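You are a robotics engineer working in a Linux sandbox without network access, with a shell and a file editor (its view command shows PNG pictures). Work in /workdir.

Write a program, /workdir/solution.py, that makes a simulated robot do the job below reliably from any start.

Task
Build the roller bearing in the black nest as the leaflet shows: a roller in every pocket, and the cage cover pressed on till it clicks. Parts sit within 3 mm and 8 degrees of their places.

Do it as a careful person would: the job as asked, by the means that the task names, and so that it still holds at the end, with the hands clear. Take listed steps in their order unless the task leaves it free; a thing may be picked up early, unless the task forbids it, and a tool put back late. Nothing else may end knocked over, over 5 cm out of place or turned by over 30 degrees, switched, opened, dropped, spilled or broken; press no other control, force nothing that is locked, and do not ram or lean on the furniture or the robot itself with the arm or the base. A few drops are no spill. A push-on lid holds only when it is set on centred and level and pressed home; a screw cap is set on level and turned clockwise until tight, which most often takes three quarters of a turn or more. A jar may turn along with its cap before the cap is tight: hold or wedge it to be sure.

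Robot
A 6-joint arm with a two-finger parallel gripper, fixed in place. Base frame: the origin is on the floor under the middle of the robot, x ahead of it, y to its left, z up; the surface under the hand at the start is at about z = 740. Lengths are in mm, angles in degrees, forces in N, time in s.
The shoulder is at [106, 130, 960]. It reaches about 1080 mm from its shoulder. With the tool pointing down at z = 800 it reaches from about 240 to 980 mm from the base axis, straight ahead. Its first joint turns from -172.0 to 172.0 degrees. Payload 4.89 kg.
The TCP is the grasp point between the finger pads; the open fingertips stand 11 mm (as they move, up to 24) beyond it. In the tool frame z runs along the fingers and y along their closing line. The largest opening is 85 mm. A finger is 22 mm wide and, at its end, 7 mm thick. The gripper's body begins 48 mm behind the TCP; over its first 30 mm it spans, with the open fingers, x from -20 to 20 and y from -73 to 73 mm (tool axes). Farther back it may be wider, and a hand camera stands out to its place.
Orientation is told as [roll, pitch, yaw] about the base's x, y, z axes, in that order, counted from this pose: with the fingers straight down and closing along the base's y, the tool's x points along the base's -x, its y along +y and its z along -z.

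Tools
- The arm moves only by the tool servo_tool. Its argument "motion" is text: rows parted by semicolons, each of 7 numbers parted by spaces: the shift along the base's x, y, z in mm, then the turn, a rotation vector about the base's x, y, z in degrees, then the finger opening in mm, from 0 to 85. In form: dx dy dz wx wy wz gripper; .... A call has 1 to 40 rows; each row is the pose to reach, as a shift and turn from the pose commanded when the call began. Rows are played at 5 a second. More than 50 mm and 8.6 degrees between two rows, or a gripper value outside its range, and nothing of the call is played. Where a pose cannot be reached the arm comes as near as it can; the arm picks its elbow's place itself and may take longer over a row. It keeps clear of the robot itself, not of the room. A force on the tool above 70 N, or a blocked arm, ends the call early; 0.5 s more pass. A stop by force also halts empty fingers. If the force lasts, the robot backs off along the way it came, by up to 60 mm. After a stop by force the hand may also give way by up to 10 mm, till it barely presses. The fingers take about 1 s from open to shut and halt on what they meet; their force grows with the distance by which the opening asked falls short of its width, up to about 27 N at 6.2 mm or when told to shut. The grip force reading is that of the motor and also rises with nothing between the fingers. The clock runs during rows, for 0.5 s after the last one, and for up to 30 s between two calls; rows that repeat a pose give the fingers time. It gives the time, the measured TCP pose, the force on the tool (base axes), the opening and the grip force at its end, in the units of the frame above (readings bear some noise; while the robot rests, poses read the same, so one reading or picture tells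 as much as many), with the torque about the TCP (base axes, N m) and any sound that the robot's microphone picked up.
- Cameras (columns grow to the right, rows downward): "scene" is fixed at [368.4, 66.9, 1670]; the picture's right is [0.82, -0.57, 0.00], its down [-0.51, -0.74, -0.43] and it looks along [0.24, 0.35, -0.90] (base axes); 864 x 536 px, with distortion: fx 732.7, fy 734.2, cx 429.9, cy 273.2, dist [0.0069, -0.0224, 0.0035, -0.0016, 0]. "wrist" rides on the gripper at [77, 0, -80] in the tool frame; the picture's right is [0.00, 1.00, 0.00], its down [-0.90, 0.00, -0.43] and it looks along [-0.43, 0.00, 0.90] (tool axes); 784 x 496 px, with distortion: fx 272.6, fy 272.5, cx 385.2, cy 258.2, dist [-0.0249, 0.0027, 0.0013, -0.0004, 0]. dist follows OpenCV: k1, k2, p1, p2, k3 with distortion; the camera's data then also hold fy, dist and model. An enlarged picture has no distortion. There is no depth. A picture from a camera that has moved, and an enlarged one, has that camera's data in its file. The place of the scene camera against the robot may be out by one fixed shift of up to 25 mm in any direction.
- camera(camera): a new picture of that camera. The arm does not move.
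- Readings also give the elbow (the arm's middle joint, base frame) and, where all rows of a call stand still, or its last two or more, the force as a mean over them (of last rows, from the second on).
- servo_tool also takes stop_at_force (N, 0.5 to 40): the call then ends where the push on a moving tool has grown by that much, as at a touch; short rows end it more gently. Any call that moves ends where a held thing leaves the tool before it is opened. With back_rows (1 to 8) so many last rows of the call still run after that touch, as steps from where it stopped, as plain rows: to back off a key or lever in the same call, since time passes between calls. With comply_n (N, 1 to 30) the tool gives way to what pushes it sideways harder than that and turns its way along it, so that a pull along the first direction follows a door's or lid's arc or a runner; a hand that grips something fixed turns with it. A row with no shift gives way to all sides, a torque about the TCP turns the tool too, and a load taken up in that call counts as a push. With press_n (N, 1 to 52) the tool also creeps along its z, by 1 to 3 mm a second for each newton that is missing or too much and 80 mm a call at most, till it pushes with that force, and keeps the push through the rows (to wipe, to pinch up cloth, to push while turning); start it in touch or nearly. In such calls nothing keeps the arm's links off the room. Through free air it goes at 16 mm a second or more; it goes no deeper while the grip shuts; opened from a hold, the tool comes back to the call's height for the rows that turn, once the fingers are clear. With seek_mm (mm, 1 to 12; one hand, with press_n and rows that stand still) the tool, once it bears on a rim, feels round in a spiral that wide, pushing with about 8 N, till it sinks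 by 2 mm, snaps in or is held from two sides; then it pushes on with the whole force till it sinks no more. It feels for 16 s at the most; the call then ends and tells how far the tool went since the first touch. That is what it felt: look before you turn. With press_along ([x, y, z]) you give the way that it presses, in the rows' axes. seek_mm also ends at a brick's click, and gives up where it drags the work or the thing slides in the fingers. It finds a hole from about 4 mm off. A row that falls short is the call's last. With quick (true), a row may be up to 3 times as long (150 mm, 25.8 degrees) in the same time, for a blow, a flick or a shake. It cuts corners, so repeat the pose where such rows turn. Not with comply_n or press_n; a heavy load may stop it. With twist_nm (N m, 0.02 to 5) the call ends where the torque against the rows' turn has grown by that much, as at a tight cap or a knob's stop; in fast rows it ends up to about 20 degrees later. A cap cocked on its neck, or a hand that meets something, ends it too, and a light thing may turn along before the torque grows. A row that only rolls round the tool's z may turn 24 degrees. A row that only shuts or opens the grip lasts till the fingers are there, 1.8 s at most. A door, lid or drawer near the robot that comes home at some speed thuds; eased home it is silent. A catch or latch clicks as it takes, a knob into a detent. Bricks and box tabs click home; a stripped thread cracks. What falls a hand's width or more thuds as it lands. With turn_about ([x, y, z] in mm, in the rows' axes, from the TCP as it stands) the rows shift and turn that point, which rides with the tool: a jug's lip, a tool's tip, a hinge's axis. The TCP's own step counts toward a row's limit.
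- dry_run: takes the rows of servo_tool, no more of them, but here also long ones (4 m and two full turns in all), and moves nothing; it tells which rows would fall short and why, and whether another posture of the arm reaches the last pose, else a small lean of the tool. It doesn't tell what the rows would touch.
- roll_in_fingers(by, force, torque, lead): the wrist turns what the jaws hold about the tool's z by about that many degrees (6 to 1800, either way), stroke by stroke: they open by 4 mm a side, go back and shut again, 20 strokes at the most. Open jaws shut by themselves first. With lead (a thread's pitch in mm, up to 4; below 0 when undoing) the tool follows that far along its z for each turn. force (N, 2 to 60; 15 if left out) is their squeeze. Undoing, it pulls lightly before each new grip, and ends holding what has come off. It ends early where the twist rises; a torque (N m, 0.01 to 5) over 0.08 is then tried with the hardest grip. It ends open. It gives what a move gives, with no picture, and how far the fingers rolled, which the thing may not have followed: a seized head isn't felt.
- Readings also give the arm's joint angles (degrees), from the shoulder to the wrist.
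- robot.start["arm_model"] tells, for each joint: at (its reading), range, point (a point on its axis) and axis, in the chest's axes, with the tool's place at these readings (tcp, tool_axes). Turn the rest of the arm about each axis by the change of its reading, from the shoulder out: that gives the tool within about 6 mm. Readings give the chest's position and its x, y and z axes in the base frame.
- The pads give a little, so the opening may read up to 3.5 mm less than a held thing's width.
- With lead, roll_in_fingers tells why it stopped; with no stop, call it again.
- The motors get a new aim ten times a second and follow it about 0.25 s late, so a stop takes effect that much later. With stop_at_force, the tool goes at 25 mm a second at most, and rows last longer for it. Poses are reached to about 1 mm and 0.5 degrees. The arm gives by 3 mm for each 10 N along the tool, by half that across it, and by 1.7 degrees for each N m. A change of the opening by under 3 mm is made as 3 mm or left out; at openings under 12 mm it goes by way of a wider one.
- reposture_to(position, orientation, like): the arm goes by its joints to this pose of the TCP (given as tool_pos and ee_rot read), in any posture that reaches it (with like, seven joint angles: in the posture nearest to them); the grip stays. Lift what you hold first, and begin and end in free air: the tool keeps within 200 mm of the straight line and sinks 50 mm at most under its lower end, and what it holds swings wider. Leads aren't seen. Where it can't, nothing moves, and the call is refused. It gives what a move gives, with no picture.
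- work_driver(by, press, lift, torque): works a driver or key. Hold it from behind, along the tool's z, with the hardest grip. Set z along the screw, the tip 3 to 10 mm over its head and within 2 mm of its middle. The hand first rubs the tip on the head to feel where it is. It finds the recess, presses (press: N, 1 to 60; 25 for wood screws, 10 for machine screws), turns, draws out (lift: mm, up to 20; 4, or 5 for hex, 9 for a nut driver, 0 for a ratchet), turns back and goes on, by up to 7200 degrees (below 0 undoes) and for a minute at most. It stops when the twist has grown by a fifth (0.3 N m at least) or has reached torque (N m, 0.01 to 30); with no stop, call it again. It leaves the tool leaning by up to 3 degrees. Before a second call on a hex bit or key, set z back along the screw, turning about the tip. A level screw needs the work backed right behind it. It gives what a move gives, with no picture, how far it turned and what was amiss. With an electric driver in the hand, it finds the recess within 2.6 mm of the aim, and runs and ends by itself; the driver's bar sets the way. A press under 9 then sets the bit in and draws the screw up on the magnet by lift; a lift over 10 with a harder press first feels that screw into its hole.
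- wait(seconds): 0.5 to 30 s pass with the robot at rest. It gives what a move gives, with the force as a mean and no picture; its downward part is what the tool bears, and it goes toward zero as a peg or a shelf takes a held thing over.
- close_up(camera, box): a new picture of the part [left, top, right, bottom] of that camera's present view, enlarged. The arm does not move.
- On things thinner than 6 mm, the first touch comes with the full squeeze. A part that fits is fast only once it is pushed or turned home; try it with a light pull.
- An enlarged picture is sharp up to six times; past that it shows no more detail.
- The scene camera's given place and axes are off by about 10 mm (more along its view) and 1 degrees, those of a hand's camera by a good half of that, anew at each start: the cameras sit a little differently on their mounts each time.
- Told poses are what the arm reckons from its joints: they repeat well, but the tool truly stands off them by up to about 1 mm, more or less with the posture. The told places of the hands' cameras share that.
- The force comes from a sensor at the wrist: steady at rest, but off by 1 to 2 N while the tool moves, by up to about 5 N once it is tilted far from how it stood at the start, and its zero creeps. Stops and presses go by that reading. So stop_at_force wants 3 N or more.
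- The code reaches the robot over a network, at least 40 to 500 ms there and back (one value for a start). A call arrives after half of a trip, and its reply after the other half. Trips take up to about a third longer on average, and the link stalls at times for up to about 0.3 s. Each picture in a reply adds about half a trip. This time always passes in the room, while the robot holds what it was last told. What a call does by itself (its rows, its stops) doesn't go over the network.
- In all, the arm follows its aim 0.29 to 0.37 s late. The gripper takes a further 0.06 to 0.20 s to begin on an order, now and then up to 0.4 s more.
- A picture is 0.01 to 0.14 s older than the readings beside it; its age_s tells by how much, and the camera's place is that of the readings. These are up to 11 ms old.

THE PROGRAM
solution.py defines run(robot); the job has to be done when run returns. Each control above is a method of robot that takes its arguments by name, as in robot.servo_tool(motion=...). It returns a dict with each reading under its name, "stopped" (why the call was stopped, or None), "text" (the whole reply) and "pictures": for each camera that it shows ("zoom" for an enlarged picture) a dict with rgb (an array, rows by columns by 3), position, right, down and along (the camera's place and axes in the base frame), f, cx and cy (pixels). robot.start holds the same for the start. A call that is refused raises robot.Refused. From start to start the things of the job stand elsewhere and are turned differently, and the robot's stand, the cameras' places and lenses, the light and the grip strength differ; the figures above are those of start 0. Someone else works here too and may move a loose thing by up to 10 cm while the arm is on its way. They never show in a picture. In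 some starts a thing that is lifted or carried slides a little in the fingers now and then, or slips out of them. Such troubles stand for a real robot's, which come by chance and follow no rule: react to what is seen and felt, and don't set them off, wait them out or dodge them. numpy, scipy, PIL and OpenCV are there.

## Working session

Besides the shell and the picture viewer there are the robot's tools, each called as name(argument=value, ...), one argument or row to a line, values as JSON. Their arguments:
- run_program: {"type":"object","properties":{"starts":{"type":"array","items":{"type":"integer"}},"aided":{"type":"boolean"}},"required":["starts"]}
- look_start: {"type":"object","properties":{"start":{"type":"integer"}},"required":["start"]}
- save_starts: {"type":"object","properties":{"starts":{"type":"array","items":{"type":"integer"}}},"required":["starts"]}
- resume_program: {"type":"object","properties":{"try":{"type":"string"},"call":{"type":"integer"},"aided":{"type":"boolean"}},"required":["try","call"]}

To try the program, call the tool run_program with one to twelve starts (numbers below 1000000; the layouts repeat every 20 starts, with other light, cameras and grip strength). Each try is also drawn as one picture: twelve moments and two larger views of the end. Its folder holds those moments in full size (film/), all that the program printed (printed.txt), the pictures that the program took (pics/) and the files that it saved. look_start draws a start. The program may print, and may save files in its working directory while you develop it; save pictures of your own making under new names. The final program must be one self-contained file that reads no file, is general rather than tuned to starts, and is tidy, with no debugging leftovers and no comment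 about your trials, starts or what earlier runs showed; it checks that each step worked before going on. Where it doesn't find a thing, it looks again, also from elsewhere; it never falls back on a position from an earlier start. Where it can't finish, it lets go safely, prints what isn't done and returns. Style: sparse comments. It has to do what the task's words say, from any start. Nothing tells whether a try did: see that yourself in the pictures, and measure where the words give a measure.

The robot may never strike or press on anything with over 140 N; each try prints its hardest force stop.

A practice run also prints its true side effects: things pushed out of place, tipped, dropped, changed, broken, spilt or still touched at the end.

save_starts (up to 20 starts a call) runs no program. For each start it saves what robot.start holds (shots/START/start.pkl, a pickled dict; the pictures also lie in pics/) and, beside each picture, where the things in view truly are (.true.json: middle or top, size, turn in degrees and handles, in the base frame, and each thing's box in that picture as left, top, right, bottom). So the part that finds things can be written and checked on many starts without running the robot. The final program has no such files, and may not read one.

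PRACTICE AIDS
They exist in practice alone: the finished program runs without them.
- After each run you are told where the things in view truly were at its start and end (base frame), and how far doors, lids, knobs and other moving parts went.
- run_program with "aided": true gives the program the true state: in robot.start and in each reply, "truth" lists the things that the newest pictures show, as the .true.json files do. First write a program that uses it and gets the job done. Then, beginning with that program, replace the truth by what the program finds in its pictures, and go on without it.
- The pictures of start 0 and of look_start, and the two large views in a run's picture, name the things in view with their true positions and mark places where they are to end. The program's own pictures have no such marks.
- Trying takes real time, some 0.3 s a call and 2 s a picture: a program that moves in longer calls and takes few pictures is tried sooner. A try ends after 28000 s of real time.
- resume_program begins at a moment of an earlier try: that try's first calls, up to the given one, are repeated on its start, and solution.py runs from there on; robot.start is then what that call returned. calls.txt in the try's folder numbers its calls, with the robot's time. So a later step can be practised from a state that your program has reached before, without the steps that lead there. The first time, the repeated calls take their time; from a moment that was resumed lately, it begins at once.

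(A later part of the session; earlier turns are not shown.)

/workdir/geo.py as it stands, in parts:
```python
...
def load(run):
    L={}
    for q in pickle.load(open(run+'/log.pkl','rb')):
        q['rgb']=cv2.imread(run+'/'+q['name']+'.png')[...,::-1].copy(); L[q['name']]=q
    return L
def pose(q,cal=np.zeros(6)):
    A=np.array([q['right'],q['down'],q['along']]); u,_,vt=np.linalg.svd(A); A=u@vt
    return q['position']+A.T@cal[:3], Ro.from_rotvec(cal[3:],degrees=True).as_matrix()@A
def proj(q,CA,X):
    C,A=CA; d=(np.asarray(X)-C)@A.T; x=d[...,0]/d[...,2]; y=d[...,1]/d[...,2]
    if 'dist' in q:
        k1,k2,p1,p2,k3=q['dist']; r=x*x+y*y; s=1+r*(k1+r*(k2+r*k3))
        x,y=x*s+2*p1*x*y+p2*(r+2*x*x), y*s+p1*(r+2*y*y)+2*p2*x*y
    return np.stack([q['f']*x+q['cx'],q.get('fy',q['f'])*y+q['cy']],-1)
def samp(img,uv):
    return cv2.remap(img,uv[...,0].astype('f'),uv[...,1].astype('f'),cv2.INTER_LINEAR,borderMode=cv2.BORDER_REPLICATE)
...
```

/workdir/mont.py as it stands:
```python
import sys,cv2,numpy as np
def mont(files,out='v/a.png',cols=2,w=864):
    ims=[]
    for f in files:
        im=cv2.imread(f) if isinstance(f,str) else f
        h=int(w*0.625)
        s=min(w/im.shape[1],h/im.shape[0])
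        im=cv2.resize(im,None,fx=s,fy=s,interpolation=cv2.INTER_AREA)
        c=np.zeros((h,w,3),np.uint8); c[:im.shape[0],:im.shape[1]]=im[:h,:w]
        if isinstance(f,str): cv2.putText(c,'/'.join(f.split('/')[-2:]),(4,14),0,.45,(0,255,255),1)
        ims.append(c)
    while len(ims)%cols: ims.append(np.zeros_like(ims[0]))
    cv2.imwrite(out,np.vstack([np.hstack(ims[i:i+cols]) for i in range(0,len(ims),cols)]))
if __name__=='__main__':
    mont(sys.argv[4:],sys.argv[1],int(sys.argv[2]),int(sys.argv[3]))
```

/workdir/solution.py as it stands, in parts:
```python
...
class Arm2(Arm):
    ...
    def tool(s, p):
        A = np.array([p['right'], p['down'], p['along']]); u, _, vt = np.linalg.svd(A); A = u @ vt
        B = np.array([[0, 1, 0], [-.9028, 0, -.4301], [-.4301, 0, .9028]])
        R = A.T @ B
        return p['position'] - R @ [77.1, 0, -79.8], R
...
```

```bash
cd /workdir; R=runs/006_start2; python3 mont.py v/a.png 3 620 $R/side.png $R/front.png $R/front24.png $R/side24.png $R/leaf0.png $R/leaf1.png; cat > t4.py <<'EOF'
from geo import *
L=load('runs/006_start2')
ims=[]
for n,ax in (('side',0),('front',1),('front24',1)):
    q=L[n]; CA=pose(q); R=q['R']
    a,b=np.meshgrid(np.arange(-150,150,.5),np.arange(-260,50,.5))
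    X=q['p']+a[...,None]*R[:,ax]+b[...,None]*R[:,2]
    im=samp(q['rgb'],proj(q,CA,X))[...,::-1].copy()
    im=(255*(im/255.)**.6).astype('uint8')
    for v in range(-140,150,20):
        cv2.line(im,((v+150)*2,0),((v+150)*2,620),(0,200,0),1); cv2.putText(im,str(v),((v+150)*2-14,612),0,.35,(0,0,255))
    for v in range(-240,50,20):
        cv2.line(im,(0,(v+260)*2),(600,(v+260)*2),(0,200,0),1); cv2.putText(im,str(v),(0,(v+260)*2-2),0,.35,(0,0,255))
    ims.append(im)
cv2.imwrite('v/b.png',np.hstack(ims))
EOF
python3 t4.py
```

```text
(no output)
```

View /workdir/v/b.png

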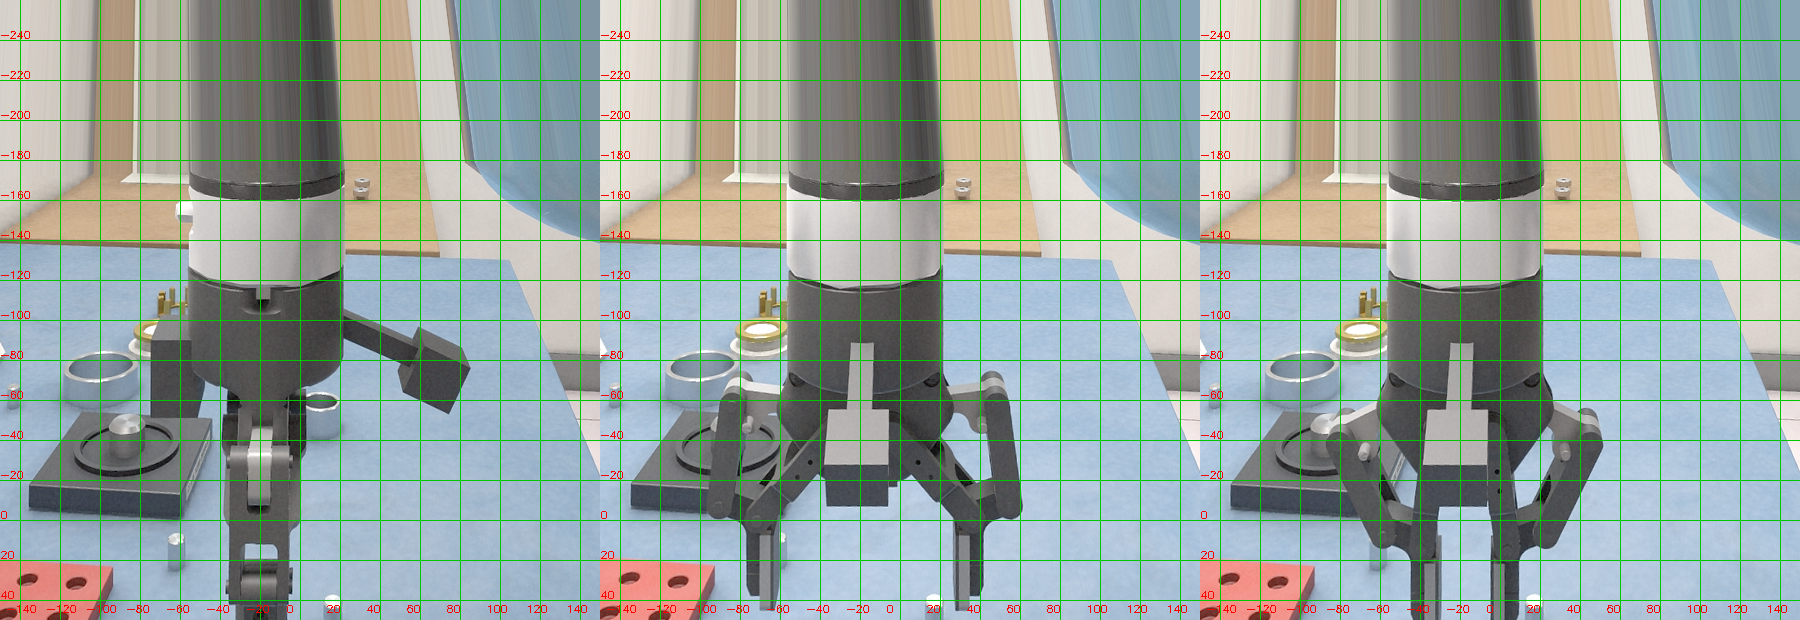

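```bash
mkdir -p /workdir/src; cd /workdir; cat > src/a_vision.py <<'EOF'
"""Builds the roller bearing in its nest: outer ring, cage, inner ring, nine rollers, cover.

Lengths are in mm and angles in degrees. A pose is a 4 x 4 matrix. The origin of a part
is the middle of its top face.
"""
from collections import namedtuple
from dataclasses import dataclass

import cv2
import numpy as np
from scipy import ndimage
from scipy.optimize import least_squares
from scipy.spatial.transform import Rotation

TABLE_Z = 740.0
UP = np.array([0.0, 0.0, 1.0])

NEST_HALF, NEST_HEIGHT, RIM_HEIGHT, POST_HEIGHT = 60.0, 20.0, 5.0, 23.0
HOLDER_HALF, HOLDER_HEIGHT, HOLDER_FLOOR = 52.0, 14.0, 7.0
PEDESTAL_RADIUS, PEDESTAL_HEIGHT = 34.0, 17.0
POCKETS, PITCH_RADIUS = 9, 24.8

FINGER_HALF = 11.0
CAMERA_AT = np.array([77.1, 0.0, -79.8])
CAMERA_AXES = np.array([[0, 1, 0], [-0.9028, 0, -0.4301], [-0.4301, 0, 0.9028]])


class Trouble(Exception):
    """A step that cannot be finished."""


# ---------------------------------------------------------------- geometry

def turn(vector):
    return Rotation.from_rotvec(vector, degrees=True).as_matrix()


def pose(place, axes=None):
    result = np.eye(4)
    result[:3, 3] = place
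    if axes is not None:
        result[:3, :3] = axes
    return result


def apply(frame, points):
    return np.asarray(points, float) @ frame[:3, :3].T + frame[:3, 3]


def heading(angle):
    angle = np.radians(angle)
    return np.stack([np.cos(angle), np.sin(angle), np.zeros_like(angle)], -1)


def bearing(vector):
    return float(np.degrees(np.arctan2(vector[1], vector[0])))


def wrap(angle, period=360.0):
    return (angle + period / 2) % period - period / 2


def tilt(frame):
    return float(np.degrees(np.arccos(np.clip(frame[2, 2], -1, 1))))


def apart(a, b):
    return float(np.hypot(a[0] - b[0], a[1] - b[1]))


def at_height(place, z):
    return np.array([place[0], place[1], z], float)


def tool_axes(yaw, lean=0.0):
    """With a lean above 0 the hand leans to the camera's side."""
    return turn(UP * yaw) @ turn([0, -lean, 0]) @ np.diag([-1.0, 1.0, -1.0])


def tip_reach(gap):
    return float(np.interp(gap, [0, 12, 24, 37, 58, 72, 85], [24, 24.1, 23.8, 23, 19.6, 15.7, 11.1]))


def finger_boxes(gap):
    """The pad, its backing and the links of each finger, as spans along the tool's axes."""
    tip, half = tip_reach(gap), gap / 2
    one = [((-FINGER_HALF, FINGER_HALF), (half, half + 7.5), (tip - 38, tip)),
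           ((-8, 8), (half + 7, half + 15), (tip - 38, tip - 3)),
           ((-18, 18), (half, half + 32), (-60, tip - 38)),
           ((-20, 20), (0, 73), (-95, -55))]
    return one + [(x, (-y[1], -y[0]), z) for x, y, z in one]


def box_points(box, spacing=1e3):
    axes = [np.linspace(a, b, int(np.ceil((b - a) / spacing)) + 1) for a, b in box]
    return np.stack(np.meshgrid(*axes), -1).reshape(-1, 3)


# ---------------------------------------------------------------- edge models

# Each row is a point on a convex edge with the normals of the two faces that meet there.
Edges = namedtuple("Edges", "point along face_a face_b")


def join(models):
    return Edges(*(np.vstack(column) for column in zip(*models)))


def circle(radius, z, slope_a, slope_b, count=60):
    """Slopes give a face's normal: 0 is outward, 90 up, 180 inward."""
    out = heading(np.arange(count) * 360 / count)
    faces = [np.cos(s) * out + np.sin(s) * UP for s in np.radians([slope_a, slope_b])]
    return Edges(radius * out + z * UP, np.cross(UP, out), *faces)


def line(start, end, face_a, face_b, count):
    start, end = np.asarray(start, float), np.asarray(end, float)
    share = (np.arange(count)[:, None] + 0.5) / count
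    along = (end - start) / np.linalg.norm(end - start)
    return Edges(start + share * (end - start), *(np.tile(v, (count, 1)) for v in (along, face_a, face_b)))


def repeated(model, count):
    return join(Edges(*(column @ turn(UP * 360 * k / count).T for column in model)) for k in range(count))


def ring_edges(outside, bore, chamfer):
    return join([circle(outside - chamfer, 0, 90, 45), circle(outside, -chamfer, 45, 0),
                 circle(bore + chamfer, 0, 90, 135), circle(bore, -chamfer, 135, 180)])


def prong_edges():
    edges = [line((28.8, -3, 0), (28.8, 3, 0), UP, (1, 0, 0), 5)]
    for s in (-1, 1):
        side = heading(110.0 * s)
        edges.append(line((21.7, 0.35 * s, 0), (28.8, 3 * s, 0), UP, 0.9 * side + 0.45 * UP, 6))
    return repeated(join(edges), POCKETS)


PLATE_EDGES = repeated(line((59.9, -55, -0.6), (59.9, 55, -0.6), (1, 0, 0.05), (1, 0, 0.05), 30), 4)
POST_EDGES = join([circle(12.05, POST_HEIGHT, 90, 33), circle(14.75, POST_HEIGHT - 4.1, 33, 0)])
NEST_EDGES = join([PLATE_EDGES._replace(face_a=-PLATE_EDGES.face_a, face_b=-PLATE_EDGES.face_b), POST_EDGES,
                   circle(38, RIM_HEIGHT, 150, 150), circle(36.45, 0, 180, 180)])

# depth: how far the fingertips reach down the part; seat: its top above the nest's floor.
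Part = namedtuple("Part", "name radius height depth seat edges")
OUTER = Part("outer ring", 36.0, 27.0, 17.0, 27.0, ring_edges(36.0, 31.0, 0.95))
CAGE = Part("cage", 28.8, 24.0, 10.0, 24.0, join([prong_edges(), circle(19.4, -21.4, 90, 180, 40)]))
INNER = Part("inner ring", 18.6, 27.0, 12.0, 27.0, ring_edges(18.6, 15.0, 0.85))
ROLLER = Part("roller", 6.0, 20.0, 10.0, 23.0, join([circle(5.1, 0, 90, 45, 48), circle(6.0, -0.9, 45, 0, 48)]))
COVER = Part("cover", 29.0, 6.0, 6.0, 30.0, join([circle(28.4, 0, 90, 45), circle(29.0, -0.6, 45, 0),
                                                  circle(19.9, 0, 90, 135), circle(19.3, -0.6, 135, 180)]))


# ---------------------------------------------------------------- pictures

class View:
    """A picture with its camera; mount is the camera's shift and turn from its told place."""

    def __init__(self, picture, mount=np.zeros(6), gap=None):
        self.rgb = np.asarray(picture["rgb"], np.float32)
        self.focal = np.array([picture["f"], picture.get("fy", picture["f"])])
        self.middle = np.array([picture["cx"], picture["cy"]])
        self.dist = picture.get("dist")
        u, _, vt = np.linalg.svd(np.array([picture[k] for k in ("right", "down", "along")], float))
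        self.told = pose(picture["position"], (u @ vt).T)
        self.tool = self.told @ np.linalg.inv(pose(CAMERA_AT, CAMERA_AXES.T))
        self.gap = gap
        self.remount(mount)

    def remount(self, mount):
        self.camera = self.told @ pose(mount[:3], turn(mount[3:]))
        self.eye = self.camera[:3, 3]
        self.cache = {}

    def project(self, points):
        local = (points - self.eye) @ self.camera[:3, :3]
        depth = np.maximum(local[..., 2], 1e-3)
        x, y = np.clip(local[..., 0] / depth, -2, 2), np.clip(local[..., 1] / depth, -2, 2)
        if self.dist is not None:
            k1, k2, p1, p2, k3 = self.dist
            r = x * x + y * y
            gain = 1 + r * (k1 + r * (k2 + r * k3))
            x, y = x * gain + 2 * p1 * x * y + p2 * (r + 2 * x * x), y * gain + p1 * (r + 2 * y * y) + 2 * p2 * x * y
        return np.stack([x, y], -1) * self.focal + self.middle

    def sample(self, image, points):
        return read(image, self.project(points))

    def pixels_per_mm(self, place):
        return self.focal[0] / np.linalg.norm(place - self.eye)

    def cached(self, key, make):
        if key not in self.cache:
            self.cache[key] = make()
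        return self.cache[key]

    @property
    def clear(self):
        """1 where the fingers do not cover the picture."""
        def make():
            mask = np.ones(self.rgb.shape[:2], np.float32)
            for box in finger_boxes(self.gap) if self.gap is not None else []:
                grown = [(a - 1.5, b + 1.5) for a, b in box]
                corners = self.project(apply(self.tool, box_points(grown)))
                cv2.fillConvexPoly(mask, cv2.convexHull(corners.astype(np.int32)), 0)
            return mask
        return self.cached("clear", make)

    @property
    def tints(self):
        """Per pixel: log of blue over red, log of red over green, log of brightness."""
        def make():
            red, green, blue = cv2.split(np.log(cv2.GaussianBlur(self.rgb, (0, 0), 0.7) + 8))
            return cv2.merge([blue - red, red - green, green])
        return self.cached("tints", make)

    def slopes(self, blur):
        """The colour structure tensor, scaled so that a step reads the same at every blur."""
        def make():
            image = cv2.GaussianBlur(np.sqrt(self.rgb + 8), (0, 0), blur)
            dx, dy = (cv2.Sobel(image, cv2.CV_32F, *order, scale=blur * 0.3) for order in ((1, 0), (0, 1)))
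            return cv2.merge([(dx * dx).mean(2), (dx * dy).mean(2), (dy * dy).mean(2)])
        return self.cached(("slopes", blur), make)


def read(image, pixels):
    return cv2.remap(image, pixels.astype(np.float32), None, cv2.INTER_LINEAR, borderMode=cv2.BORDER_CONSTANT)


class Grid:
    """A level square of sample points; arrays on it are indexed by x, then y."""

    def __init__(self, centre, half, step):
        self.step = step
        count = int(half / step)
        self.corner = np.asarray(centre[:2], float) - count * step
        ticks = np.arange(2 * count + 1) * step
        self.xy = np.stack(np.meshgrid(ticks, ticks, indexing="ij"), -1) + self.corner

    def level(self, z):
        return np.dstack([self.xy, np.full(self.xy.shape[:2], z)])

    def lookup(self, array, points):
        cells = (np.asarray(points)[..., :2] - self.corner) / self.step
        return ndimage.map_coordinates(array, np.moveaxis(cells, -1, 0), order=1, mode="nearest")

    def band_mean(self, array, inner, outer):
        reach = int(outer / self.step) + 1
        radius = np.hypot(*np.mgrid[-reach:reach + 1, -reach:reach + 1]) * self.step
        kernel = np.clip(np.minimum(outer - radius, radius - inner if inner else 1e3) / self.step + 0.5, 0, 1)
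        return cv2.filter2D(array.astype(np.float32), -1, kernel / kernel.sum(), borderType=cv2.BORDER_CONSTANT)

    def peaks(self, score, least, spacing, most=30):
        found = []
        tops = np.argwhere((score >= least) & (score == ndimage.maximum_filter(score, 3)))
        for i, j in sorted(tops, key=lambda cell: -score[tuple(cell)])[:20 * most]:
            if all(apart(self.xy[i, j], other) > spacing for other, _ in found):
                found.append((self.xy[i, j], float(score[i, j])))
        return found[:most]


def visible(view, edges, frame):
    points = apply(frame, edges.point)
    sight = (view.eye - points) @ frame[:3, :3]
    sight /= np.linalg.norm(sight, axis=1)[:, None]
    facing = np.maximum((sight * edges.face_a).sum(1), (sight * edges.face_b).sum(1)) > 0.08
    keep = facing & (view.sample(view.clear, points[None])[0] > 0.5)
    return Edges(*(column[keep] for column in edges))


def edge_scores(view, edges, axes, places, blur):
    """How well the picture's edges follow the model, from 0 to 1, for each trial pose."""
    points = edges.point @ axes.transpose(0, 2, 1) + places[:, None]
    pixels = view.project(points)
    along = view.project(points + 0.1 * edges.along @ axes.transpose(0, 2, 1)) - pixels
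    tx, ty = np.moveaxis(along / (np.linalg.norm(along, axis=-1, keepdims=True) + 1e-9), -1, 0)
    xx, xy, yy = np.moveaxis(read(view.slopes(blur), pixels), -1, 0)
    across = np.sqrt(np.maximum(xx * ty * ty - 2 * xy * tx * ty + yy * tx * tx, 0))
    lengthwise = np.sqrt(np.maximum(xx * tx * tx + 2 * xy * tx * ty + yy * ty * ty, 0))
    strength = np.maximum(across - 2 * lengthwise, 0)
    return (strength / (strength + 0.7)).mean(1)


def fit(view, edges, guess, shifts=(), turns=(), trials=1500):
    """The pose that best explains the edges, and its score.

    It is sought within plus or minus each of the shifts (vectors) and turns (rotation vectors).
    """
    edges = visible(view, edges, guess)
    if len(edges.point) < 15:
        return guess, 0.0
    shifts, turns = np.reshape(shifts, (-1, 3)), np.reshape(turns, (-1, 3))
    size = len(shifts) + len(turns)
    rng = np.random.default_rng(0)

    def frames(numbers):
        axes = turn(numbers[:, len(shifts):] @ turns) @ guess[:3, :3]
        return axes, guess[:3, 3] + numbers[:, :len(shifts)] @ shifts

    scale = view.pixels_per_mm(guess[:3, 3])
    numbers = rng.uniform(-1, 1, (trials, size))
    for k, blur_mm in enumerate((0.45, 0.45, 0.3, 0.3, 0.3, 0.2, 0.2, 0.2, 0.2, 0.2)):
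        blur = max(1.0, round(2 * blur_mm * scale) / 2)
        scores = edge_scores(view, edges, *frames(numbers), blur)
        order = np.argsort(-scores)
        best, score = numbers[order[0]], scores[order[0]]
        elite = numbers[order[:max(10, 40 - 5 * k)]]
        parents = elite[rng.integers(len(elite), size=(3, trials // 5))]
        jitter = rng.normal(0, 0.12 * 0.65 ** k, parents[0].shape)
        numbers = np.vstack([elite, np.clip(parents[0] + 0.4 * (parents[1] - parents[2]) + jitter, -1.2, 1.2)])
    axes, places = frames(best[None])
    return pose(places[0], axes[0]), float(score)


def sight_shifts(view, place, sideways, height):
    """Level shifts, and one along the line of sight that changes the height by that much."""
    sight = place - view.eye
    return [[sideways, 0, 0], [0, sideways, 0], sight * height / sight[2]]


def match_edges(view, edges, frame, reach):
    """Model points, the nearest strong edge in the picture for each, and its normal there."""
    edges = visible(view, edges, frame)
    points = apply(frame, edges.point)
    pixels = view.project(points)
    along = view.project(points + 0.1 * edges.along @ frame[:3, :3].T) - pixels
    normal = along[:, ::-1] * [1, -1] / np.linalg.norm(along, axis=1)[:, None]
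    steps = np.linspace(-1, 1, 41) * reach * view.pixels_per_mm(frame[:3, 3])
    profile = read(cv2.GaussianBlur(view.rgb, (0, 0), 1), pixels[:, None] + steps[:, None] * normal[:, None])
    slope = ndimage.gaussian_filter1d(np.linalg.norm(np.gradient(profile, axis=1), axis=2), 2, axis=1)
    peak = slope.argmax(1)
    keep = (peak > 1) & (peak < len(steps) - 2)
    return edges.point[keep], (pixels + steps[peak, None] * normal)[keep], normal[keep]


# ---------------------------------------------------------------- the nest

def table_tint(view):
    blue, red, _ = np.moveaxis(view.tints[::3, ::3], -1, 0)
    bluish = (blue > 0.2) & (red < -0.05)
    return float(np.median(blue[bluish])) if bluish.any() else 0.5


def nest_maps(view, grid, z):
    """Where a level plane looks like the table, and where like the black nest."""
    points = grid.level(z)
    seen = view.sample(view.clear, points) > 0.9
    blue, red, light = np.moveaxis(view.sample(view.tints, points), -1, 0)
    table = seen & (blue > 0.5 * table_tint(view)) & (red < -0.03)
    table_light = np.median(light[table]) if table.any() else 0.0
    return table, seen & ~table & (np.abs(red) < 0.25) & (light < table_light - 0.1)


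def nest_candidates(view, z):
    grid = Grid((0, 0), 1200, 4.0)
    table, black = nest_maps(view, grid, z)
    score = grid.band_mean(black, 25, 55) * grid.band_mean(table, 92, 112) * (1 - grid.band_mean(black, 92, 112))
    return [at_height(place, z) for place, _ in grid.peaks(score, 0.3, 80, 3)]


def fit_nest(view, near):
    """The nest's pose (the middle of its floor) from a picture of it, and the fit's score."""
    grid = Grid(near, 150, 1.5)
    table, black = nest_maps(view, grid, near[2])
    contrast = black.astype(np.float32) - table
    ticks = np.arange(-70, 71) * grid.step
    x, y = np.meshgrid(ticks, ticks, indexing="ij")
    best = (-np.inf, near, 0.0)
    for yaw in np.arange(0, 90, 3.0):
        c, s, _ = heading(yaw)
        inset = NEST_HALF - np.maximum(np.abs(c * x + s * y), np.abs(c * y - s * x))
        score = cv2.filter2D(contrast, -1, np.sign(inset) * (np.abs(inset) < 12), borderType=cv2.BORDER_CONSTANT)
        cell = np.unravel_index(score.argmax(), score.shape)
        if score[cell] > best[0]:
            best = (score[cell], at_height(grid.xy[cell], near[2]), yaw)
    frame, score = pose(best[1], turn(UP * best[2])), 0.0
    for sideways, height, yaw, lean in ((5, 14, 3, 0), (1.5, 3, 1, 1.5)):
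        frame, score = fit(view, NEST_EDGES, frame, sight_shifts(view, frame[:3, 3], sideways, height),
                           np.diag([lean, lean, yaw]), 3000)
    return frame, score


def solve_mount(views, frames, floor):
    """The camera's mount and the nest's pose that agree with all views, and the error left."""
    yaws = [bearing(frame[:3, 0]) for frame in frames]
    frames = [frame @ pose((0, 0, 0), turn(UP * 90 * round((yaws[0] - yaw) / 90))) for frame, yaw in zip(frames, yaws)]
    matches = [match_edges(view, NEST_EDGES, frame, 0.8) for view, frame in zip(views, frames)]

    def nest(x):
        return pose((x[6], x[7], floor), turn(UP * x[8]))

    def errors(x):
        rows = []
        for view, (points, pixels, normals) in zip(views, matches):
            view.remount(x[:6])
            offsets = ((view.project(apply(nest(x), points)) - pixels) * normals).sum(1)
            rows.append(offsets / view.pixels_per_mm(nest(x)[:3, 3]))
        return np.concatenate(rows)

    x = np.r_[np.zeros(6), np.mean([frame[:2, 3] for frame in frames], 0), yaws[0]]
    for loss in ("linear", "cauchy"):
        x = least_squares(errors, x, loss=loss, f_scale=0.2).x
    return x[:6], nest(x), float(np.median(np.abs(errors(x))))
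EOF
cat > t5.py <<'EOF'
import sys,time,pickle,json; sys.path.insert(0,'src')
from a_vision import *
import geo
for i in range(20):
    d=pickle.load(open(f'shots/{i}/start.pkl','rb'))
    t=time.time()
    c=nest_candidates(View(d['pictures']['scene']),760); w=nest_candidates(View(d['pictures']['wrist'],gap=85),760)
    print(i,[x[:2] for x in c],[x[:2] for x in w],round(time.time()-t,2))
L=geo.load('runs/003_start4')
V=[View(L['nest%d'%i],gap=85) for i in range(7)]
F=[]
for v in V:
    t=time.time(); f,s=fit_nest(v,np.array([587,360,760.])); F.append(f); print(f[:3,3],bearing(f[:3,0]),tilt(f),s,time.time()-t)
for idx in ([0,1,2,3,4,5,6],[0,2,4],[0,2,4,6],[0,1,3,6]):
    m,n,e=solve_mount([V[i] for i in idx],[F[i] for i in idx],760); print(m,n[:3,3],bearing(n[:3,0]),e)
EOF
python3 t5.py
```

```text
0 [array([660., 364.]), array([900., 224.])] [array([632., 352.])] 0.3
1 [array([556., 372.]), array([772., 220.])] [array([584., 364.])] 0.24
2 [array([632., 300.]), array([816., 708.]), array([688., 592.])] [array([644., 356.])] 0.2
3 [array([568., 304.])] [array([576., 320.])] 0.19
4 [array([556., 336.]), array([452., 864.]), array([460., 756.])] [array([568., 360.])] 0.2
5 [array([676., 444.])] [array([672., 388.])] 0.21
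6 [array([480., 592.])] [array([488., 560.])] 0.2
7 [array([580., 236.]), array([212., 392.]), array([220., 612.])] [array([592., 280.])] 0.2
8 [array([684., 328.])] [array([668., 372.])] 0.2
9 [array([628., 316.])] [array([620., 352.])] 0.2
10 [array([600., 404.]), array([848., 256.]), array([620., -96.])] [array([596., 400.])] 0.2
11 [array([572., 248.]), array([364., 600.]), array([820., 116.])] [array([588., 272.])] 0.2
12 [array([ 496., -604.]), array([ 568., -884.])] [array([ 476., -616.])] 0.21
13 [array([556., 264.])] [array([864., 684.])] 0.19
14 [array([560., 288.])] [array([600., 312.])] 0.19
15 [array([484., 576.])] [array([488., 588.])] 0.19
16 [array([580., 260.])] [] 0.19
17 [array([ 732., -140.])] [array([ 720., -140.])] 0.19
18 [array([616., 356.]), array([700., 372.]), array([892., 216.])] [array([628., 384.])] 0.2
19 [array([ 584., -332.]), array([ 712., -116.]), array([440.,  92.])] [array([ 600., -352.])] 0.19
[591.766 356.126 761.411] 89.76373112529232 0.87158918353353 0.7031875766636057 0.8127646446228027
[592.471 362.542 761.276] 89.61277897617225 0.8932012879494091 0.7317204145449007 0.7075650691986084
[586.894 366.515 761.243] 89.87447015451747 0.8217613202219483 0.7263512883892668 0.6837801933288574
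[585.453 353.362 761.636] 89.78406499317744 0.8364040562260168 0.7308613718709203 0.6729717254638672
[580.24  357.395 761.641] 89.78776844206762 0.888428643573725 0.683213353639586 0.6584732532501221
[591.662 356.075 761.89 ] 89.74285414511648 0.8977635620222476 0.710543588354061 0.7688977718353271
[590.963 356.134 761.362] -0.2494631372561825 0.9165650196035349 0.7047381424626763 0.750169038772583
[ 3.874 -8.021 -0.833 -0.869 -0.004 -0.282] [586.301 359.893 760.   ] 90.02747004028474 0.06315463786785963
[ 19.391 -13.882  -1.176  -1.521  -3.26    6.111] [586.319 360.078 760.   ] 83.27543158631255 0.31358737841768425
[ 12.334 -23.956  -2.256  -2.488  -0.389   0.282] [586.286 359.951 760.   ] 96.21489948053643 0.4596597528689751
[ 58.488 -15.724   4.486  -2.998 -15.419  29.124] [578.278 346.756 760.   ] 57.42961743103407 0.4824922804509033
```

```bash
cd /workdir; python3 - <<'EOF'
s=open('src/a_vision.py').read()
old=s[s.index("    def errors(x):"):]
new='''    scales = [view.pixels_per_mm(frame[:3, 3]) for view, frame in zip(views, frames)]

    def errors(x):
        rows = [x[:6] * [0.02, 0.02, 0.02, 0.2, 0.2, 0.2]]
        for view, scale, (points, pixels, normals) in zip(views, scales, matches):
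            view.remount(x[:6])
            rows.append(((view.project(apply(nest(x), points)) - pixels) * normals).sum(1) / scale)
        return np.concatenate(rows)

    x = np.r_[np.zeros(6), np.mean([frame[:2, 3] for frame in frames], 0), yaws[0]]
    for loss in ("linear", "cauchy"):
        x = least_squares(errors, x, loss=loss, f_scale=0.2).x
    return x[:6], nest(x), float(np.median(np.abs(errors(x))))
'''
s=s.replace(old,new).replace("UP * x[8]))\n\n    scales","UP * x[8]))\n\n    scales")
open('src/a_vision.py','w').write(s)
EOF
cat > src/c_arm.py <<'EOF'


# ---------------------------------------------------------------- the arm

class Slipped(Exception):
    """The held part has left the fingers."""


class Arm:
    """Moves the tool to absolute poses, each given as a place, a yaw and a lean."""

    def __init__(self, robot):
        self.robot = robot
        self.reading = robot.start
        self.mount = np.zeros(6)
        self.lens = View(robot.start["pictures"]["wrist"])
        self.aim = self.lens.tool.copy()
        self.yaw, self.lean, self.opening = float(robot.start["ee_rot"][2]), 0.0, 85.0
        self.held = None
        model = robot.start["arm_model"]
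        joints = np.array(model["point"], float)
        self.shoulder = joints[0] + robot.start["chest position"]
        self.span = np.linalg.norm(joints[3] - joints[2]), np.linalg.norm(joints[4] - joints[3])
        across = np.array(model["axis"][1], float)
        self.offset = (joints[6] - joints[0]) @ across
        self.span = sum(np.linalg.norm(np.cross(joints[k + 1] - joints[k], across)) for k in (2, 3))
        self.wrist_link = np.linalg.norm(np.cross(joints[6] - joints[5], UP))
        self.hand_length = joints[5][2] - model["tcp"][2]

    @property
    def place(self):
        return self.aim[:3, 3].copy()

    @property
    def gap(self):
        return self.reading["finger_gap"]

    def facing(self, place):
        """The first joint's angle for a place: the yaw at which the last joint reads zero."""
        to = np.asarray(place)[:2] - self.shoulder[:2]
        return bearing(to) - np.degrees(np.arcsin(min(1.0, self.offset / np.linalg.norm(to))))

    def wrist(self, tool):
        """The two wrist joints' places, and how much farther the arm could stretch."""
        outer = tool[:3, 3] - self.hand_length * tool[:3, 2]
        across = heading(self.facing(outer) + 90)
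        link = np.cross(tool[:3, 2], across)
        inner = outer - self.wrist_link * link / np.linalg.norm(link)
        stretch = np.linalg.norm(inner - self.offset * across - self.shoulder)
        return outer, inner, min(self.span - stretch, stretch - 170)

    def reaches(self, place, yaw, lean=0.0, spare=15.0):
        return self.wrist(pose(place, tool_axes(yaw, lean)))[2] >= spare and abs(yaw - self.facing(place)) <= 150

    def move(self, place=None, yaw=None, lean=None, opening=None, step=45.0, rest=0, touch=None):
        """Goes straight to the pose. Returns True if the force rose by touch (N) on the way."""
        start = np.r_[self.place, self.yaw, self.lean]
        goal = np.r_[self.place if place is None else place,
                     self.yaw if yaw is None else yaw, self.lean if lean is None else lean]
        if opening is not None:
            self.opening = float(np.clip(opening, 0, 85))
        change = goal - start
        count = int(np.ceil(max(np.linalg.norm(change[:3]) / step, np.linalg.norm(change[3:]) / 7.0, 1)))
        speeds = np.ones(count) if count < 3 or touch else np.r_[0.3, 0.7, np.ones(count - 1), 0.7, 0.3]
        shares = np.r_[np.cumsum(speeds) / speeds.sum(), np.ones(rest)]
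        for first in range(0, len(shares), 40):
            if self.play(start + shares[first:first + 40, None] * change, touch):
                return True
        return False

    def play(self, states, touch):
        frames = [pose(state[:3], tool_axes(*state[3:])) for state in states]
        rows = []
        for frame in frames:
            spin = Rotation.from_matrix(frame[:3, :3] @ self.aim[:3, :3].T).as_rotvec(degrees=True)
            rows.append(" ".join(f"{v:.3f}" for v in (*(frame[:3, 3] - self.place), *spin, self.opening)))
        extra = {"stop_at_force": touch} if touch else {}
        self.reading = self.robot.servo_tool(motion="; ".join(rows), **extra)
        stopped = self.reading["stopped"]
        if stopped or apart(self.reading["tool_pos"], states[-1]) > 6:
            self.adopt_reading(states)
        else:
            self.aim, (self.yaw, self.lean) = frames[-1], states[-1][3:]
        if self.held and (self.gap < self.held - 3.5 or (stopped and "left the tool" in stopped)):
            self.held = None
            raise Slipped()
        if stopped and "left the tool" in stopped:
            return self.play(self.rest_of(states), touch)
        if stopped and not touch or apart(self.place, states[-1]) > 6 and not stopped:
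            raise Trouble(f"the arm did not get through ({stopped or 'out of reach'})")
        return bool(stopped)

    def adopt_reading(self, states):
        axes = Rotation.from_euler("xyz", self.reading["ee_rot"], degrees=True).as_matrix() @ tool_axes(0)
        self.aim = pose(self.reading["tool_pos"], axes)
        turned = [np.trace(tool_axes(*state[3:]).T @ axes) for state in states]
        near = states[int(np.argmax(turned))][3]
        self.yaw = near + wrap(bearing(axes[:3, 1]) - 90 - near)
        self.lean = float(np.degrees(np.arcsin(-axes[2, 0])))

    def rest_of(self, states):
        here = np.r_[self.place, self.yaw, self.lean]
        return states[int(np.argmin(np.linalg.norm(states - here, axis=1))):]

    def look(self, place=None, radius=None):
        """A wrist picture; with a place, enlarged to show that much around it."""
        if place is None:
            picture = self.robot.camera(camera="wrist")["pictures"]["wrist"]
        else:
            self.lens.told = self.aim @ pose(CAMERA_AT, CAMERA_AXES.T)
            self.lens.remount(self.mount)
            rim = radius * heading(np.arange(0.0, 360, 30))
            pixels = self.lens.project(np.vstack([place + rim, place + rim - UP * min(radius, 20)]))
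            size = np.array(self.lens.rgb.shape[1::-1])
            middle = (pixels.min(0) + pixels.max(0)) / 2
            half = np.clip((pixels.max(0) - pixels.min(0)) / 2, size / 12, size / 2)
            middle = np.clip(middle, half, size - half)
            box = [int(v) for v in np.r_[middle - half, middle + half]]
            picture = self.robot.close_up(camera="wrist", box=box)["pictures"]["zoom"]
        view = View(picture, self.mount, self.gap)
        # The camera's told place is the finer reading of where the tool stands.
        miss = view.tool[:3, 3] - self.place
        self.aim[:3, 3] += miss * (0.35 if np.linalg.norm(miss) < 1.5 else 0.8)
        slant = Rotation.from_matrix(view.tool[:3, :3] @ self.aim[:3, :3].T).as_rotvec(degrees=True)
        self.aim[:3, :3] = turn(0.35 * slant) @ self.aim[:3, :3]
        return view
EOF
sed -i '/self.span = np.linalg.norm(joints\[3\] - joints\[2\]), /d' src/c_arm.py
cat > src/dev_log.py <<'EOF'


import pickle as _pickle
_LOG = []
class _Spy:
    def __init__(s, robot): s._r = robot; s.start = robot.start; s.Refused = robot.Refused; s.n = 0; s.last = robot.start; s.truth = robot.start.get('truth')
    def __getattr__(s, name):
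        f = getattr(s._r, name)
        def call(**kw):
            r = f(**kw); s.n += 1
            if r.get('truth'): s.truth = r['truth']
            if 'tool_pos' in r: s.last = r
            if r.get('stopped') or r.get('heard'): print('   [%d] %s %s %s heard=%s' % (s.n, str(r.get('stopped'))[:60], r.get('tool_pos'), r.get('contact_force'), r.get('heard')))
            for cam, p in r.get('pictures', {}).items():
                _LOG.append(dict(n=s.n, cam=cam, pic={k: v for k, v in p.items() if k != 'rgb'}, gap=s.last['finger_gap'], tool_pos=s.last['tool_pos'], ee_rot=s.last['ee_rot'], truth=r.get('truth'), tag=_TAG[0]))
            return r
        return call
_TAG = ['']
def _dump(**extra): _pickle.dump(dict(log=_LOG, **extra), open('log.pkl', 'wb'))
EOF
cat > src/x_collect.py <<'EOF'

def run(robot):
    robot = _Spy(robot); arm = Arm(robot); T = robot.start['truth']
    near = nest_candidates(View(robot.start['pictures']['scene']), 760)[0]
    face = arm.facing(near)
    arm.move(at_height(arm.place, max(arm.place[2], 980)))
    arm.move(at_height(near, 960), face)
    _TAG[0] = 'high'; v = arm.look()
    near = min(nest_candidates(v, 760), key=lambda c: apart(c, near))
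    f, s = fit_nest(arm.look(near, 95), near); near = f[:3, 3]; print('first', near, s)
    views, frames = [], []
    _TAG[0] = 'cal'
    for side, spin in ((45, 0), (-45, 0), (0, 110), (0, 0), (0, -110)):
        arm.move(at_height(near + side * heading(face + 90), 845), face + spin)
        v = arm.look(near, 72); f, s = fit_nest(v, near); views.append(v); frames.append(f); print(f[:3, 3].round(1), round(s, 2))
    mount, nest, err = solve_mount(views, frames, 760); arm.mount = mount
    print('mount', mount.round(2), nest[:3, 3].round(2), bearing(nest[:3, 0]), err)
    N = nest[:3, 3]
    arm.move(at_height(N, 825), face, opening=0, rest=3)
    arm.move(at_height(N, 795), step=1, touch=4)
    _TAG[0] = 'touch'; v = arm.look(N, 40); print('post top', v.tool[2, 3] - 24, arm.reading['tool_pos'][2] - 24)
    arm.move(at_height(N, 940), opening=85)
    ty = bearing(nest[:3, 0]); ty = ty + 90 * round((bearing(N) - ty) / 90)
    print('table yaw', ty)
    print('rel', [(t['name'][:9], ((np.array(t['centre']) - N) @ turn(UP * ty))[:2].round().tolist()) for t in T])
    _TAG[0] = 'survey'
    for fx, fy in ((-90, 0), (-90, 270), (40, 270), (40, 0), (40, -230), (-90, -230)):
        p = at_height(N + fx * heading(ty) + fy * heading(ty + 90), 940)
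        while not arm.reaches(p, ty): p[:2] -= 10 * (p[:2] - arm.shoulder[:2]) / apart(p, arm.shoulder)
        arm.move(p, ty); arm.look()
    rollers = sorted([t for t in T if 'roller' in t['name'] and 'steel' in t['name']], key=lambda t: -t['foot_top_z'][1] - t['tilt'])
    for t in [t for t in T if t['name'] in ('outer ring', 'inner ring', 'brass cage', 'brass cage cover')] + rollers[:3]:
        c = np.array(t['centre']); yaw = bearing(c - arm.shoulder)
        for lean in range(0, 40, 4):
            p = at_height(c, 765) - 75 * tool_axes(yaw, lean)[:, 2]
            if arm.reaches(p, yaw, lean): break
        print(t['name'], 'lean', lean)
        arm.move(p, yaw, lean); _TAG[0] = 'near ' + t['name']
        arm.look(at_height(c, 760), 75); _TAG[0] = 'close ' + t['name']; arm.look(at_height(c, t['foot_top_z'][1]), t['size'][0] / 2 + 10)
    _dump(mount=mount, nest=nest, T=T)
EOF
cat src/a_vision.py src/c_arm.py src/dev_log.py src/x_collect.py > solution.py; python3 -c "
import solution as s,pickle,numpy as np
class R: start=pickle.load(open('shots/0/start.pkl','rb'))
a=s.Arm(R); print(a.span,a.offset,a.wrist_link,a.hand_length,a.shoulder,a.facing(a.place),a.wrist(s.pose([767.2, 542.0, 959.3],s.tool_axes(0))))
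print(s.tool_axes(0,20))
"
```

```text
816.9890534522285 134.00427 99.97944788805346 242.1 [6.000e+01 1.000e-01 9.602e+02] -19.5794381746932 (array([ 767.2,  542. , 1201.4]), array([ 679.59664648,  493.81761264, 1201.4       ]), np.float64(-0.2485992403974251))
[[-0.93969262  0.          0.34202014]
 [ 0.          1.          0.        ]
 [-0.34202014  0.         -0.93969262]]
```

run_program(
  starts=[1,25],
  aided=true,
)

```text
start 1: the program ran to its end; ended at 99 s after 51 calls; force stops 0; side effects: none; picture: runs/007_start1/film.png
truly, at the start (base frame, mm): outer ring middle [574.0, 720.0, 753.0], turned -175.0 degrees; inner ring middle [651.0, 476.0, 753.0], turned 83.0 degrees; brass cage middle [524.0, 559.0, 752.0], turned -68.0 degrees; steel roller middle [435.0, 443.0, 750.0], turned 88.0 degrees; steel roller middle [523.0, 186.0, 746.0], turned 66.0 degrees; steel roller middle [706.0, 262.0, 750.0], turned -60.0 degrees; steel roller middle [552.0, 109.0, 757.0], turned 157.0 degrees; steel roller middle [450.0, 341.0, 750.0], turned -70.0 degrees; steel roller middle [727.0, 329.0, 750.0], turned -53.0 degrees; steel roller middle [543.0, 447.0, 750.0], turned -142.0 degrees; steel roller middle [587.0, 268.0, 750.0], turned 55.0 degrees; steel roller middle [674.0, 325.0, 750.0], turned 5.0 degrees; brass cage cover middle [662.0, 581.0, 760.0], turned -76.0 degrees
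truly, at the end (base frame, mm): outer ring middle [574.0, 720.0, 753.0], turned -175.0 degrees; inner ring middle [651.0, 476.0, 753.0], turned 83.0 degrees; brass cage middle [524.0, 559.0, 752.0], turned -68.0 degrees; steel roller middle [435.0, 443.0, 750.0], turned 88.0 degrees; steel roller middle [706.0, 262.0, 750.0], turned -60.0 degrees; steel roller middle [552.0, 109.0, 757.0], turned 157.0 degrees; steel roller middle [450.0, 341.0, 750.0], turned -70.0 degrees; steel roller middle [727.0, 329.0, 750.0], turned -53.0 degrees; steel roller middle [543.0, 447.0, 750.0], turned -142.0 degrees; steel roller middle [587.0, 268.0, 750.0], turned 55.0 degrees; steel roller middle [674.0, 325.0, 750.0], turned 5.0 degrees; brass cage cover middle [662.0, 581.0, 760.0], turned -76.0 degrees; bearing nest middle [587.0, 360.0, 761.0], turned -90.0 degrees; ring pedestal middle [662.0, 581.0, 750.0], turned -76.0 degrees; roller holder middle [591.0, 135.0, 747.0], turned -101.0 degrees; leaflet middle [857.0, 360.0, 873.0], turned -91.0 degrees
first [586.65534049 356.61775788 758.52479713] 0.656448678613939
[586.7 357.6 758.6] 0.67
[586.9 358.5 758. ] 0.67
[587.9 360.1 758.2] 0.66
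[586.9 357.7 758.3] 0.68
[584.8 359.4 758.4] 0.72
mount [ 0.44  0.42 -1.21 -0.18  0.35 -0.02] [586.47 359.27 760.  ] 89.74776721925114 0.09404038179762858
   [16] stopped in row 21: the force on the tool changed by as much  [587.5, 359.9, 806.9] [0.0, -0.3, 0.4] heard=None
post top 782.7609431388573 782.9
table yaw -0.25223278074885513
rel [('outer rin', [-14.0, 361.0]), ('inner rin', [64.0, 117.0]), ('brass cag', [-63.0, 199.0]), ('steel rol', [-152.0, 83.0]), ('steel rol', [-63.0, -174.0]), ('steel rol', [120.0, -97.0]), ('steel rol', [-33.0, -250.0]), ('steel rol', [-136.0, -19.0]), ('steel rol', [141.0, -30.0]), ('steel rol', [-44.0, 88.0]), ('steel rol', [1.0, -91.0]), ('steel rol', [88.0, -34.0]), ('brass cag', [75.0, 222.0])]
outer ring lean 0
inner ring lean 0
brass cage lean 0
brass cage cover lean 0
steel roller lean 0
steel roller lean 0
steel roller lean 0

start 25: the program ran to its end; ended at 82 s after 51 calls; force stops 0; side effects: none; picture: runs/007_start25/film.png
truly, at the start (base frame, mm): outer ring middle [579.0, 691.0, 753.0], turned -171.0 degrees; inner ring middle [669.0, 760.0, 753.0], turned -92.0 degrees; brass cage middle [818.0, 524.0, 752.0], turned -69.0 degrees; steel roller middle [520.0, 273.0, 750.0], turned 98.0 degrees; steel roller middle [832.0, 384.0, 750.0], turned 52.0 degrees; steel roller middle [590.0, 299.0, 750.0], turned 156.0 degrees; steel roller middle [659.0, 108.0, 750.0], turned -28.0 degrees; steel roller middle [789.0, 391.0, 750.0], turned -67.0 degrees; steel roller middle [588.0, 249.0, 750.0], turned -171.0 degrees; steel roller middle [496.0, 186.0, 750.0], turned -154.0 degrees; steel roller middle [801.0, 246.0, 750.0], turned -124.0 degrees; steel roller middle [568.0, 422.0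, 750.0], turned -108.0 degrees; brass cage cover middle [749.0, 627.0, 760.0], turned -62.0 degrees; roller holder middle [707.0, 220.0, 747.0], turned -90.0 degrees
truly, at the end (base frame, mm): outer ring middle [579.0, 691.0, 753.0], turned -171.0 degrees; inner ring middle [669.0, 760.0, 753.0], turned -92.0 degrees; brass cage middle [818.0, 524.0, 752.0], turned -69.0 degrees; steel roller middle [520.0, 273.0, 750.0], turned 98.0 degrees; steel roller middle [832.0, 384.0, 750.0], turned 52.0 degrees; steel roller middle [590.0, 299.0, 750.0], turned 156.0 degrees; steel roller middle [659.0, 108.0, 750.0], turned -28.0 degrees; steel roller middle [789.0, 391.0, 750.0], turned -67.0 degrees; steel roller middle [588.0, 249.0, 750.0], turned -171.0 degrees; steel roller middle [496.0, 186.0, 750.0], turned -154.0 degrees; steel roller middle [801.0, 246.0, 750.0], turned -124.0 degrees; steel roller middle [568.0, 422.0, 750.0], turned -108.0 degrees; brass cage cover middle [749.0, 627.0, 760.0], turned -62.0 degrees; roller holder middle [707.0, 220.0, 747.0], turned -90.0 degrees; bearing nest middle [687.0, 410.0, 761.0], turned -90.0 degrees; ring pedestal middle [749.0, 627.0, 750.0], turned -62.0 degrees
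first [679.74452559 417.55520992 765.87725723] 0.662110907784122
[679.6 416.2 765.6] 0.72
[679.6 416.8 766.7] 0.72
[683.7 403.4 766.2] 0.71
[679.7 416.4 766.4] 0.73
[693.2 416.  766.3] 0.77
mount [-6.24  1.66  7.7   0.18 -0.31 -0.4 ] [686.22 411.46 760.  ] 90.30333837138382 0.0998986130334715
   [16] stopped in row 21: the force on the tool changed by as much  [686.2, 410.9, 806.9] [1.5, -0.1, 0.2] heard=None
post top 782.8780162570648 782.9
table yaw 0.30333837138381625
rel [('outer rin', [-106.0, 280.0]), ('inner rin', [-15.0, 349.0]), ('brass cag', [132.0, 112.0]), ('steel rol', [-167.0, -138.0]), ('steel rol', [146.0, -28.0]), ('steel rol', [-97.0, -112.0]), ('steel rol', [-29.0, -303.0]), ('steel rol', [103.0, -21.0]), ('steel rol', [-99.0, -162.0]), ('steel rol', [-191.0, -224.0]), ('steel rol', [114.0, -166.0]), ('steel rol', [-118.0, 11.0]), ('brass cag', [64.0, 215.0]), ('roller ho', [20.0, -192.0])]
outer ring lean 0
inner ring lean 16
brass cage lean 4
brass cage cover lean 8
steel roller lean 0
steel roller lean 0
steel roller lean 0
```

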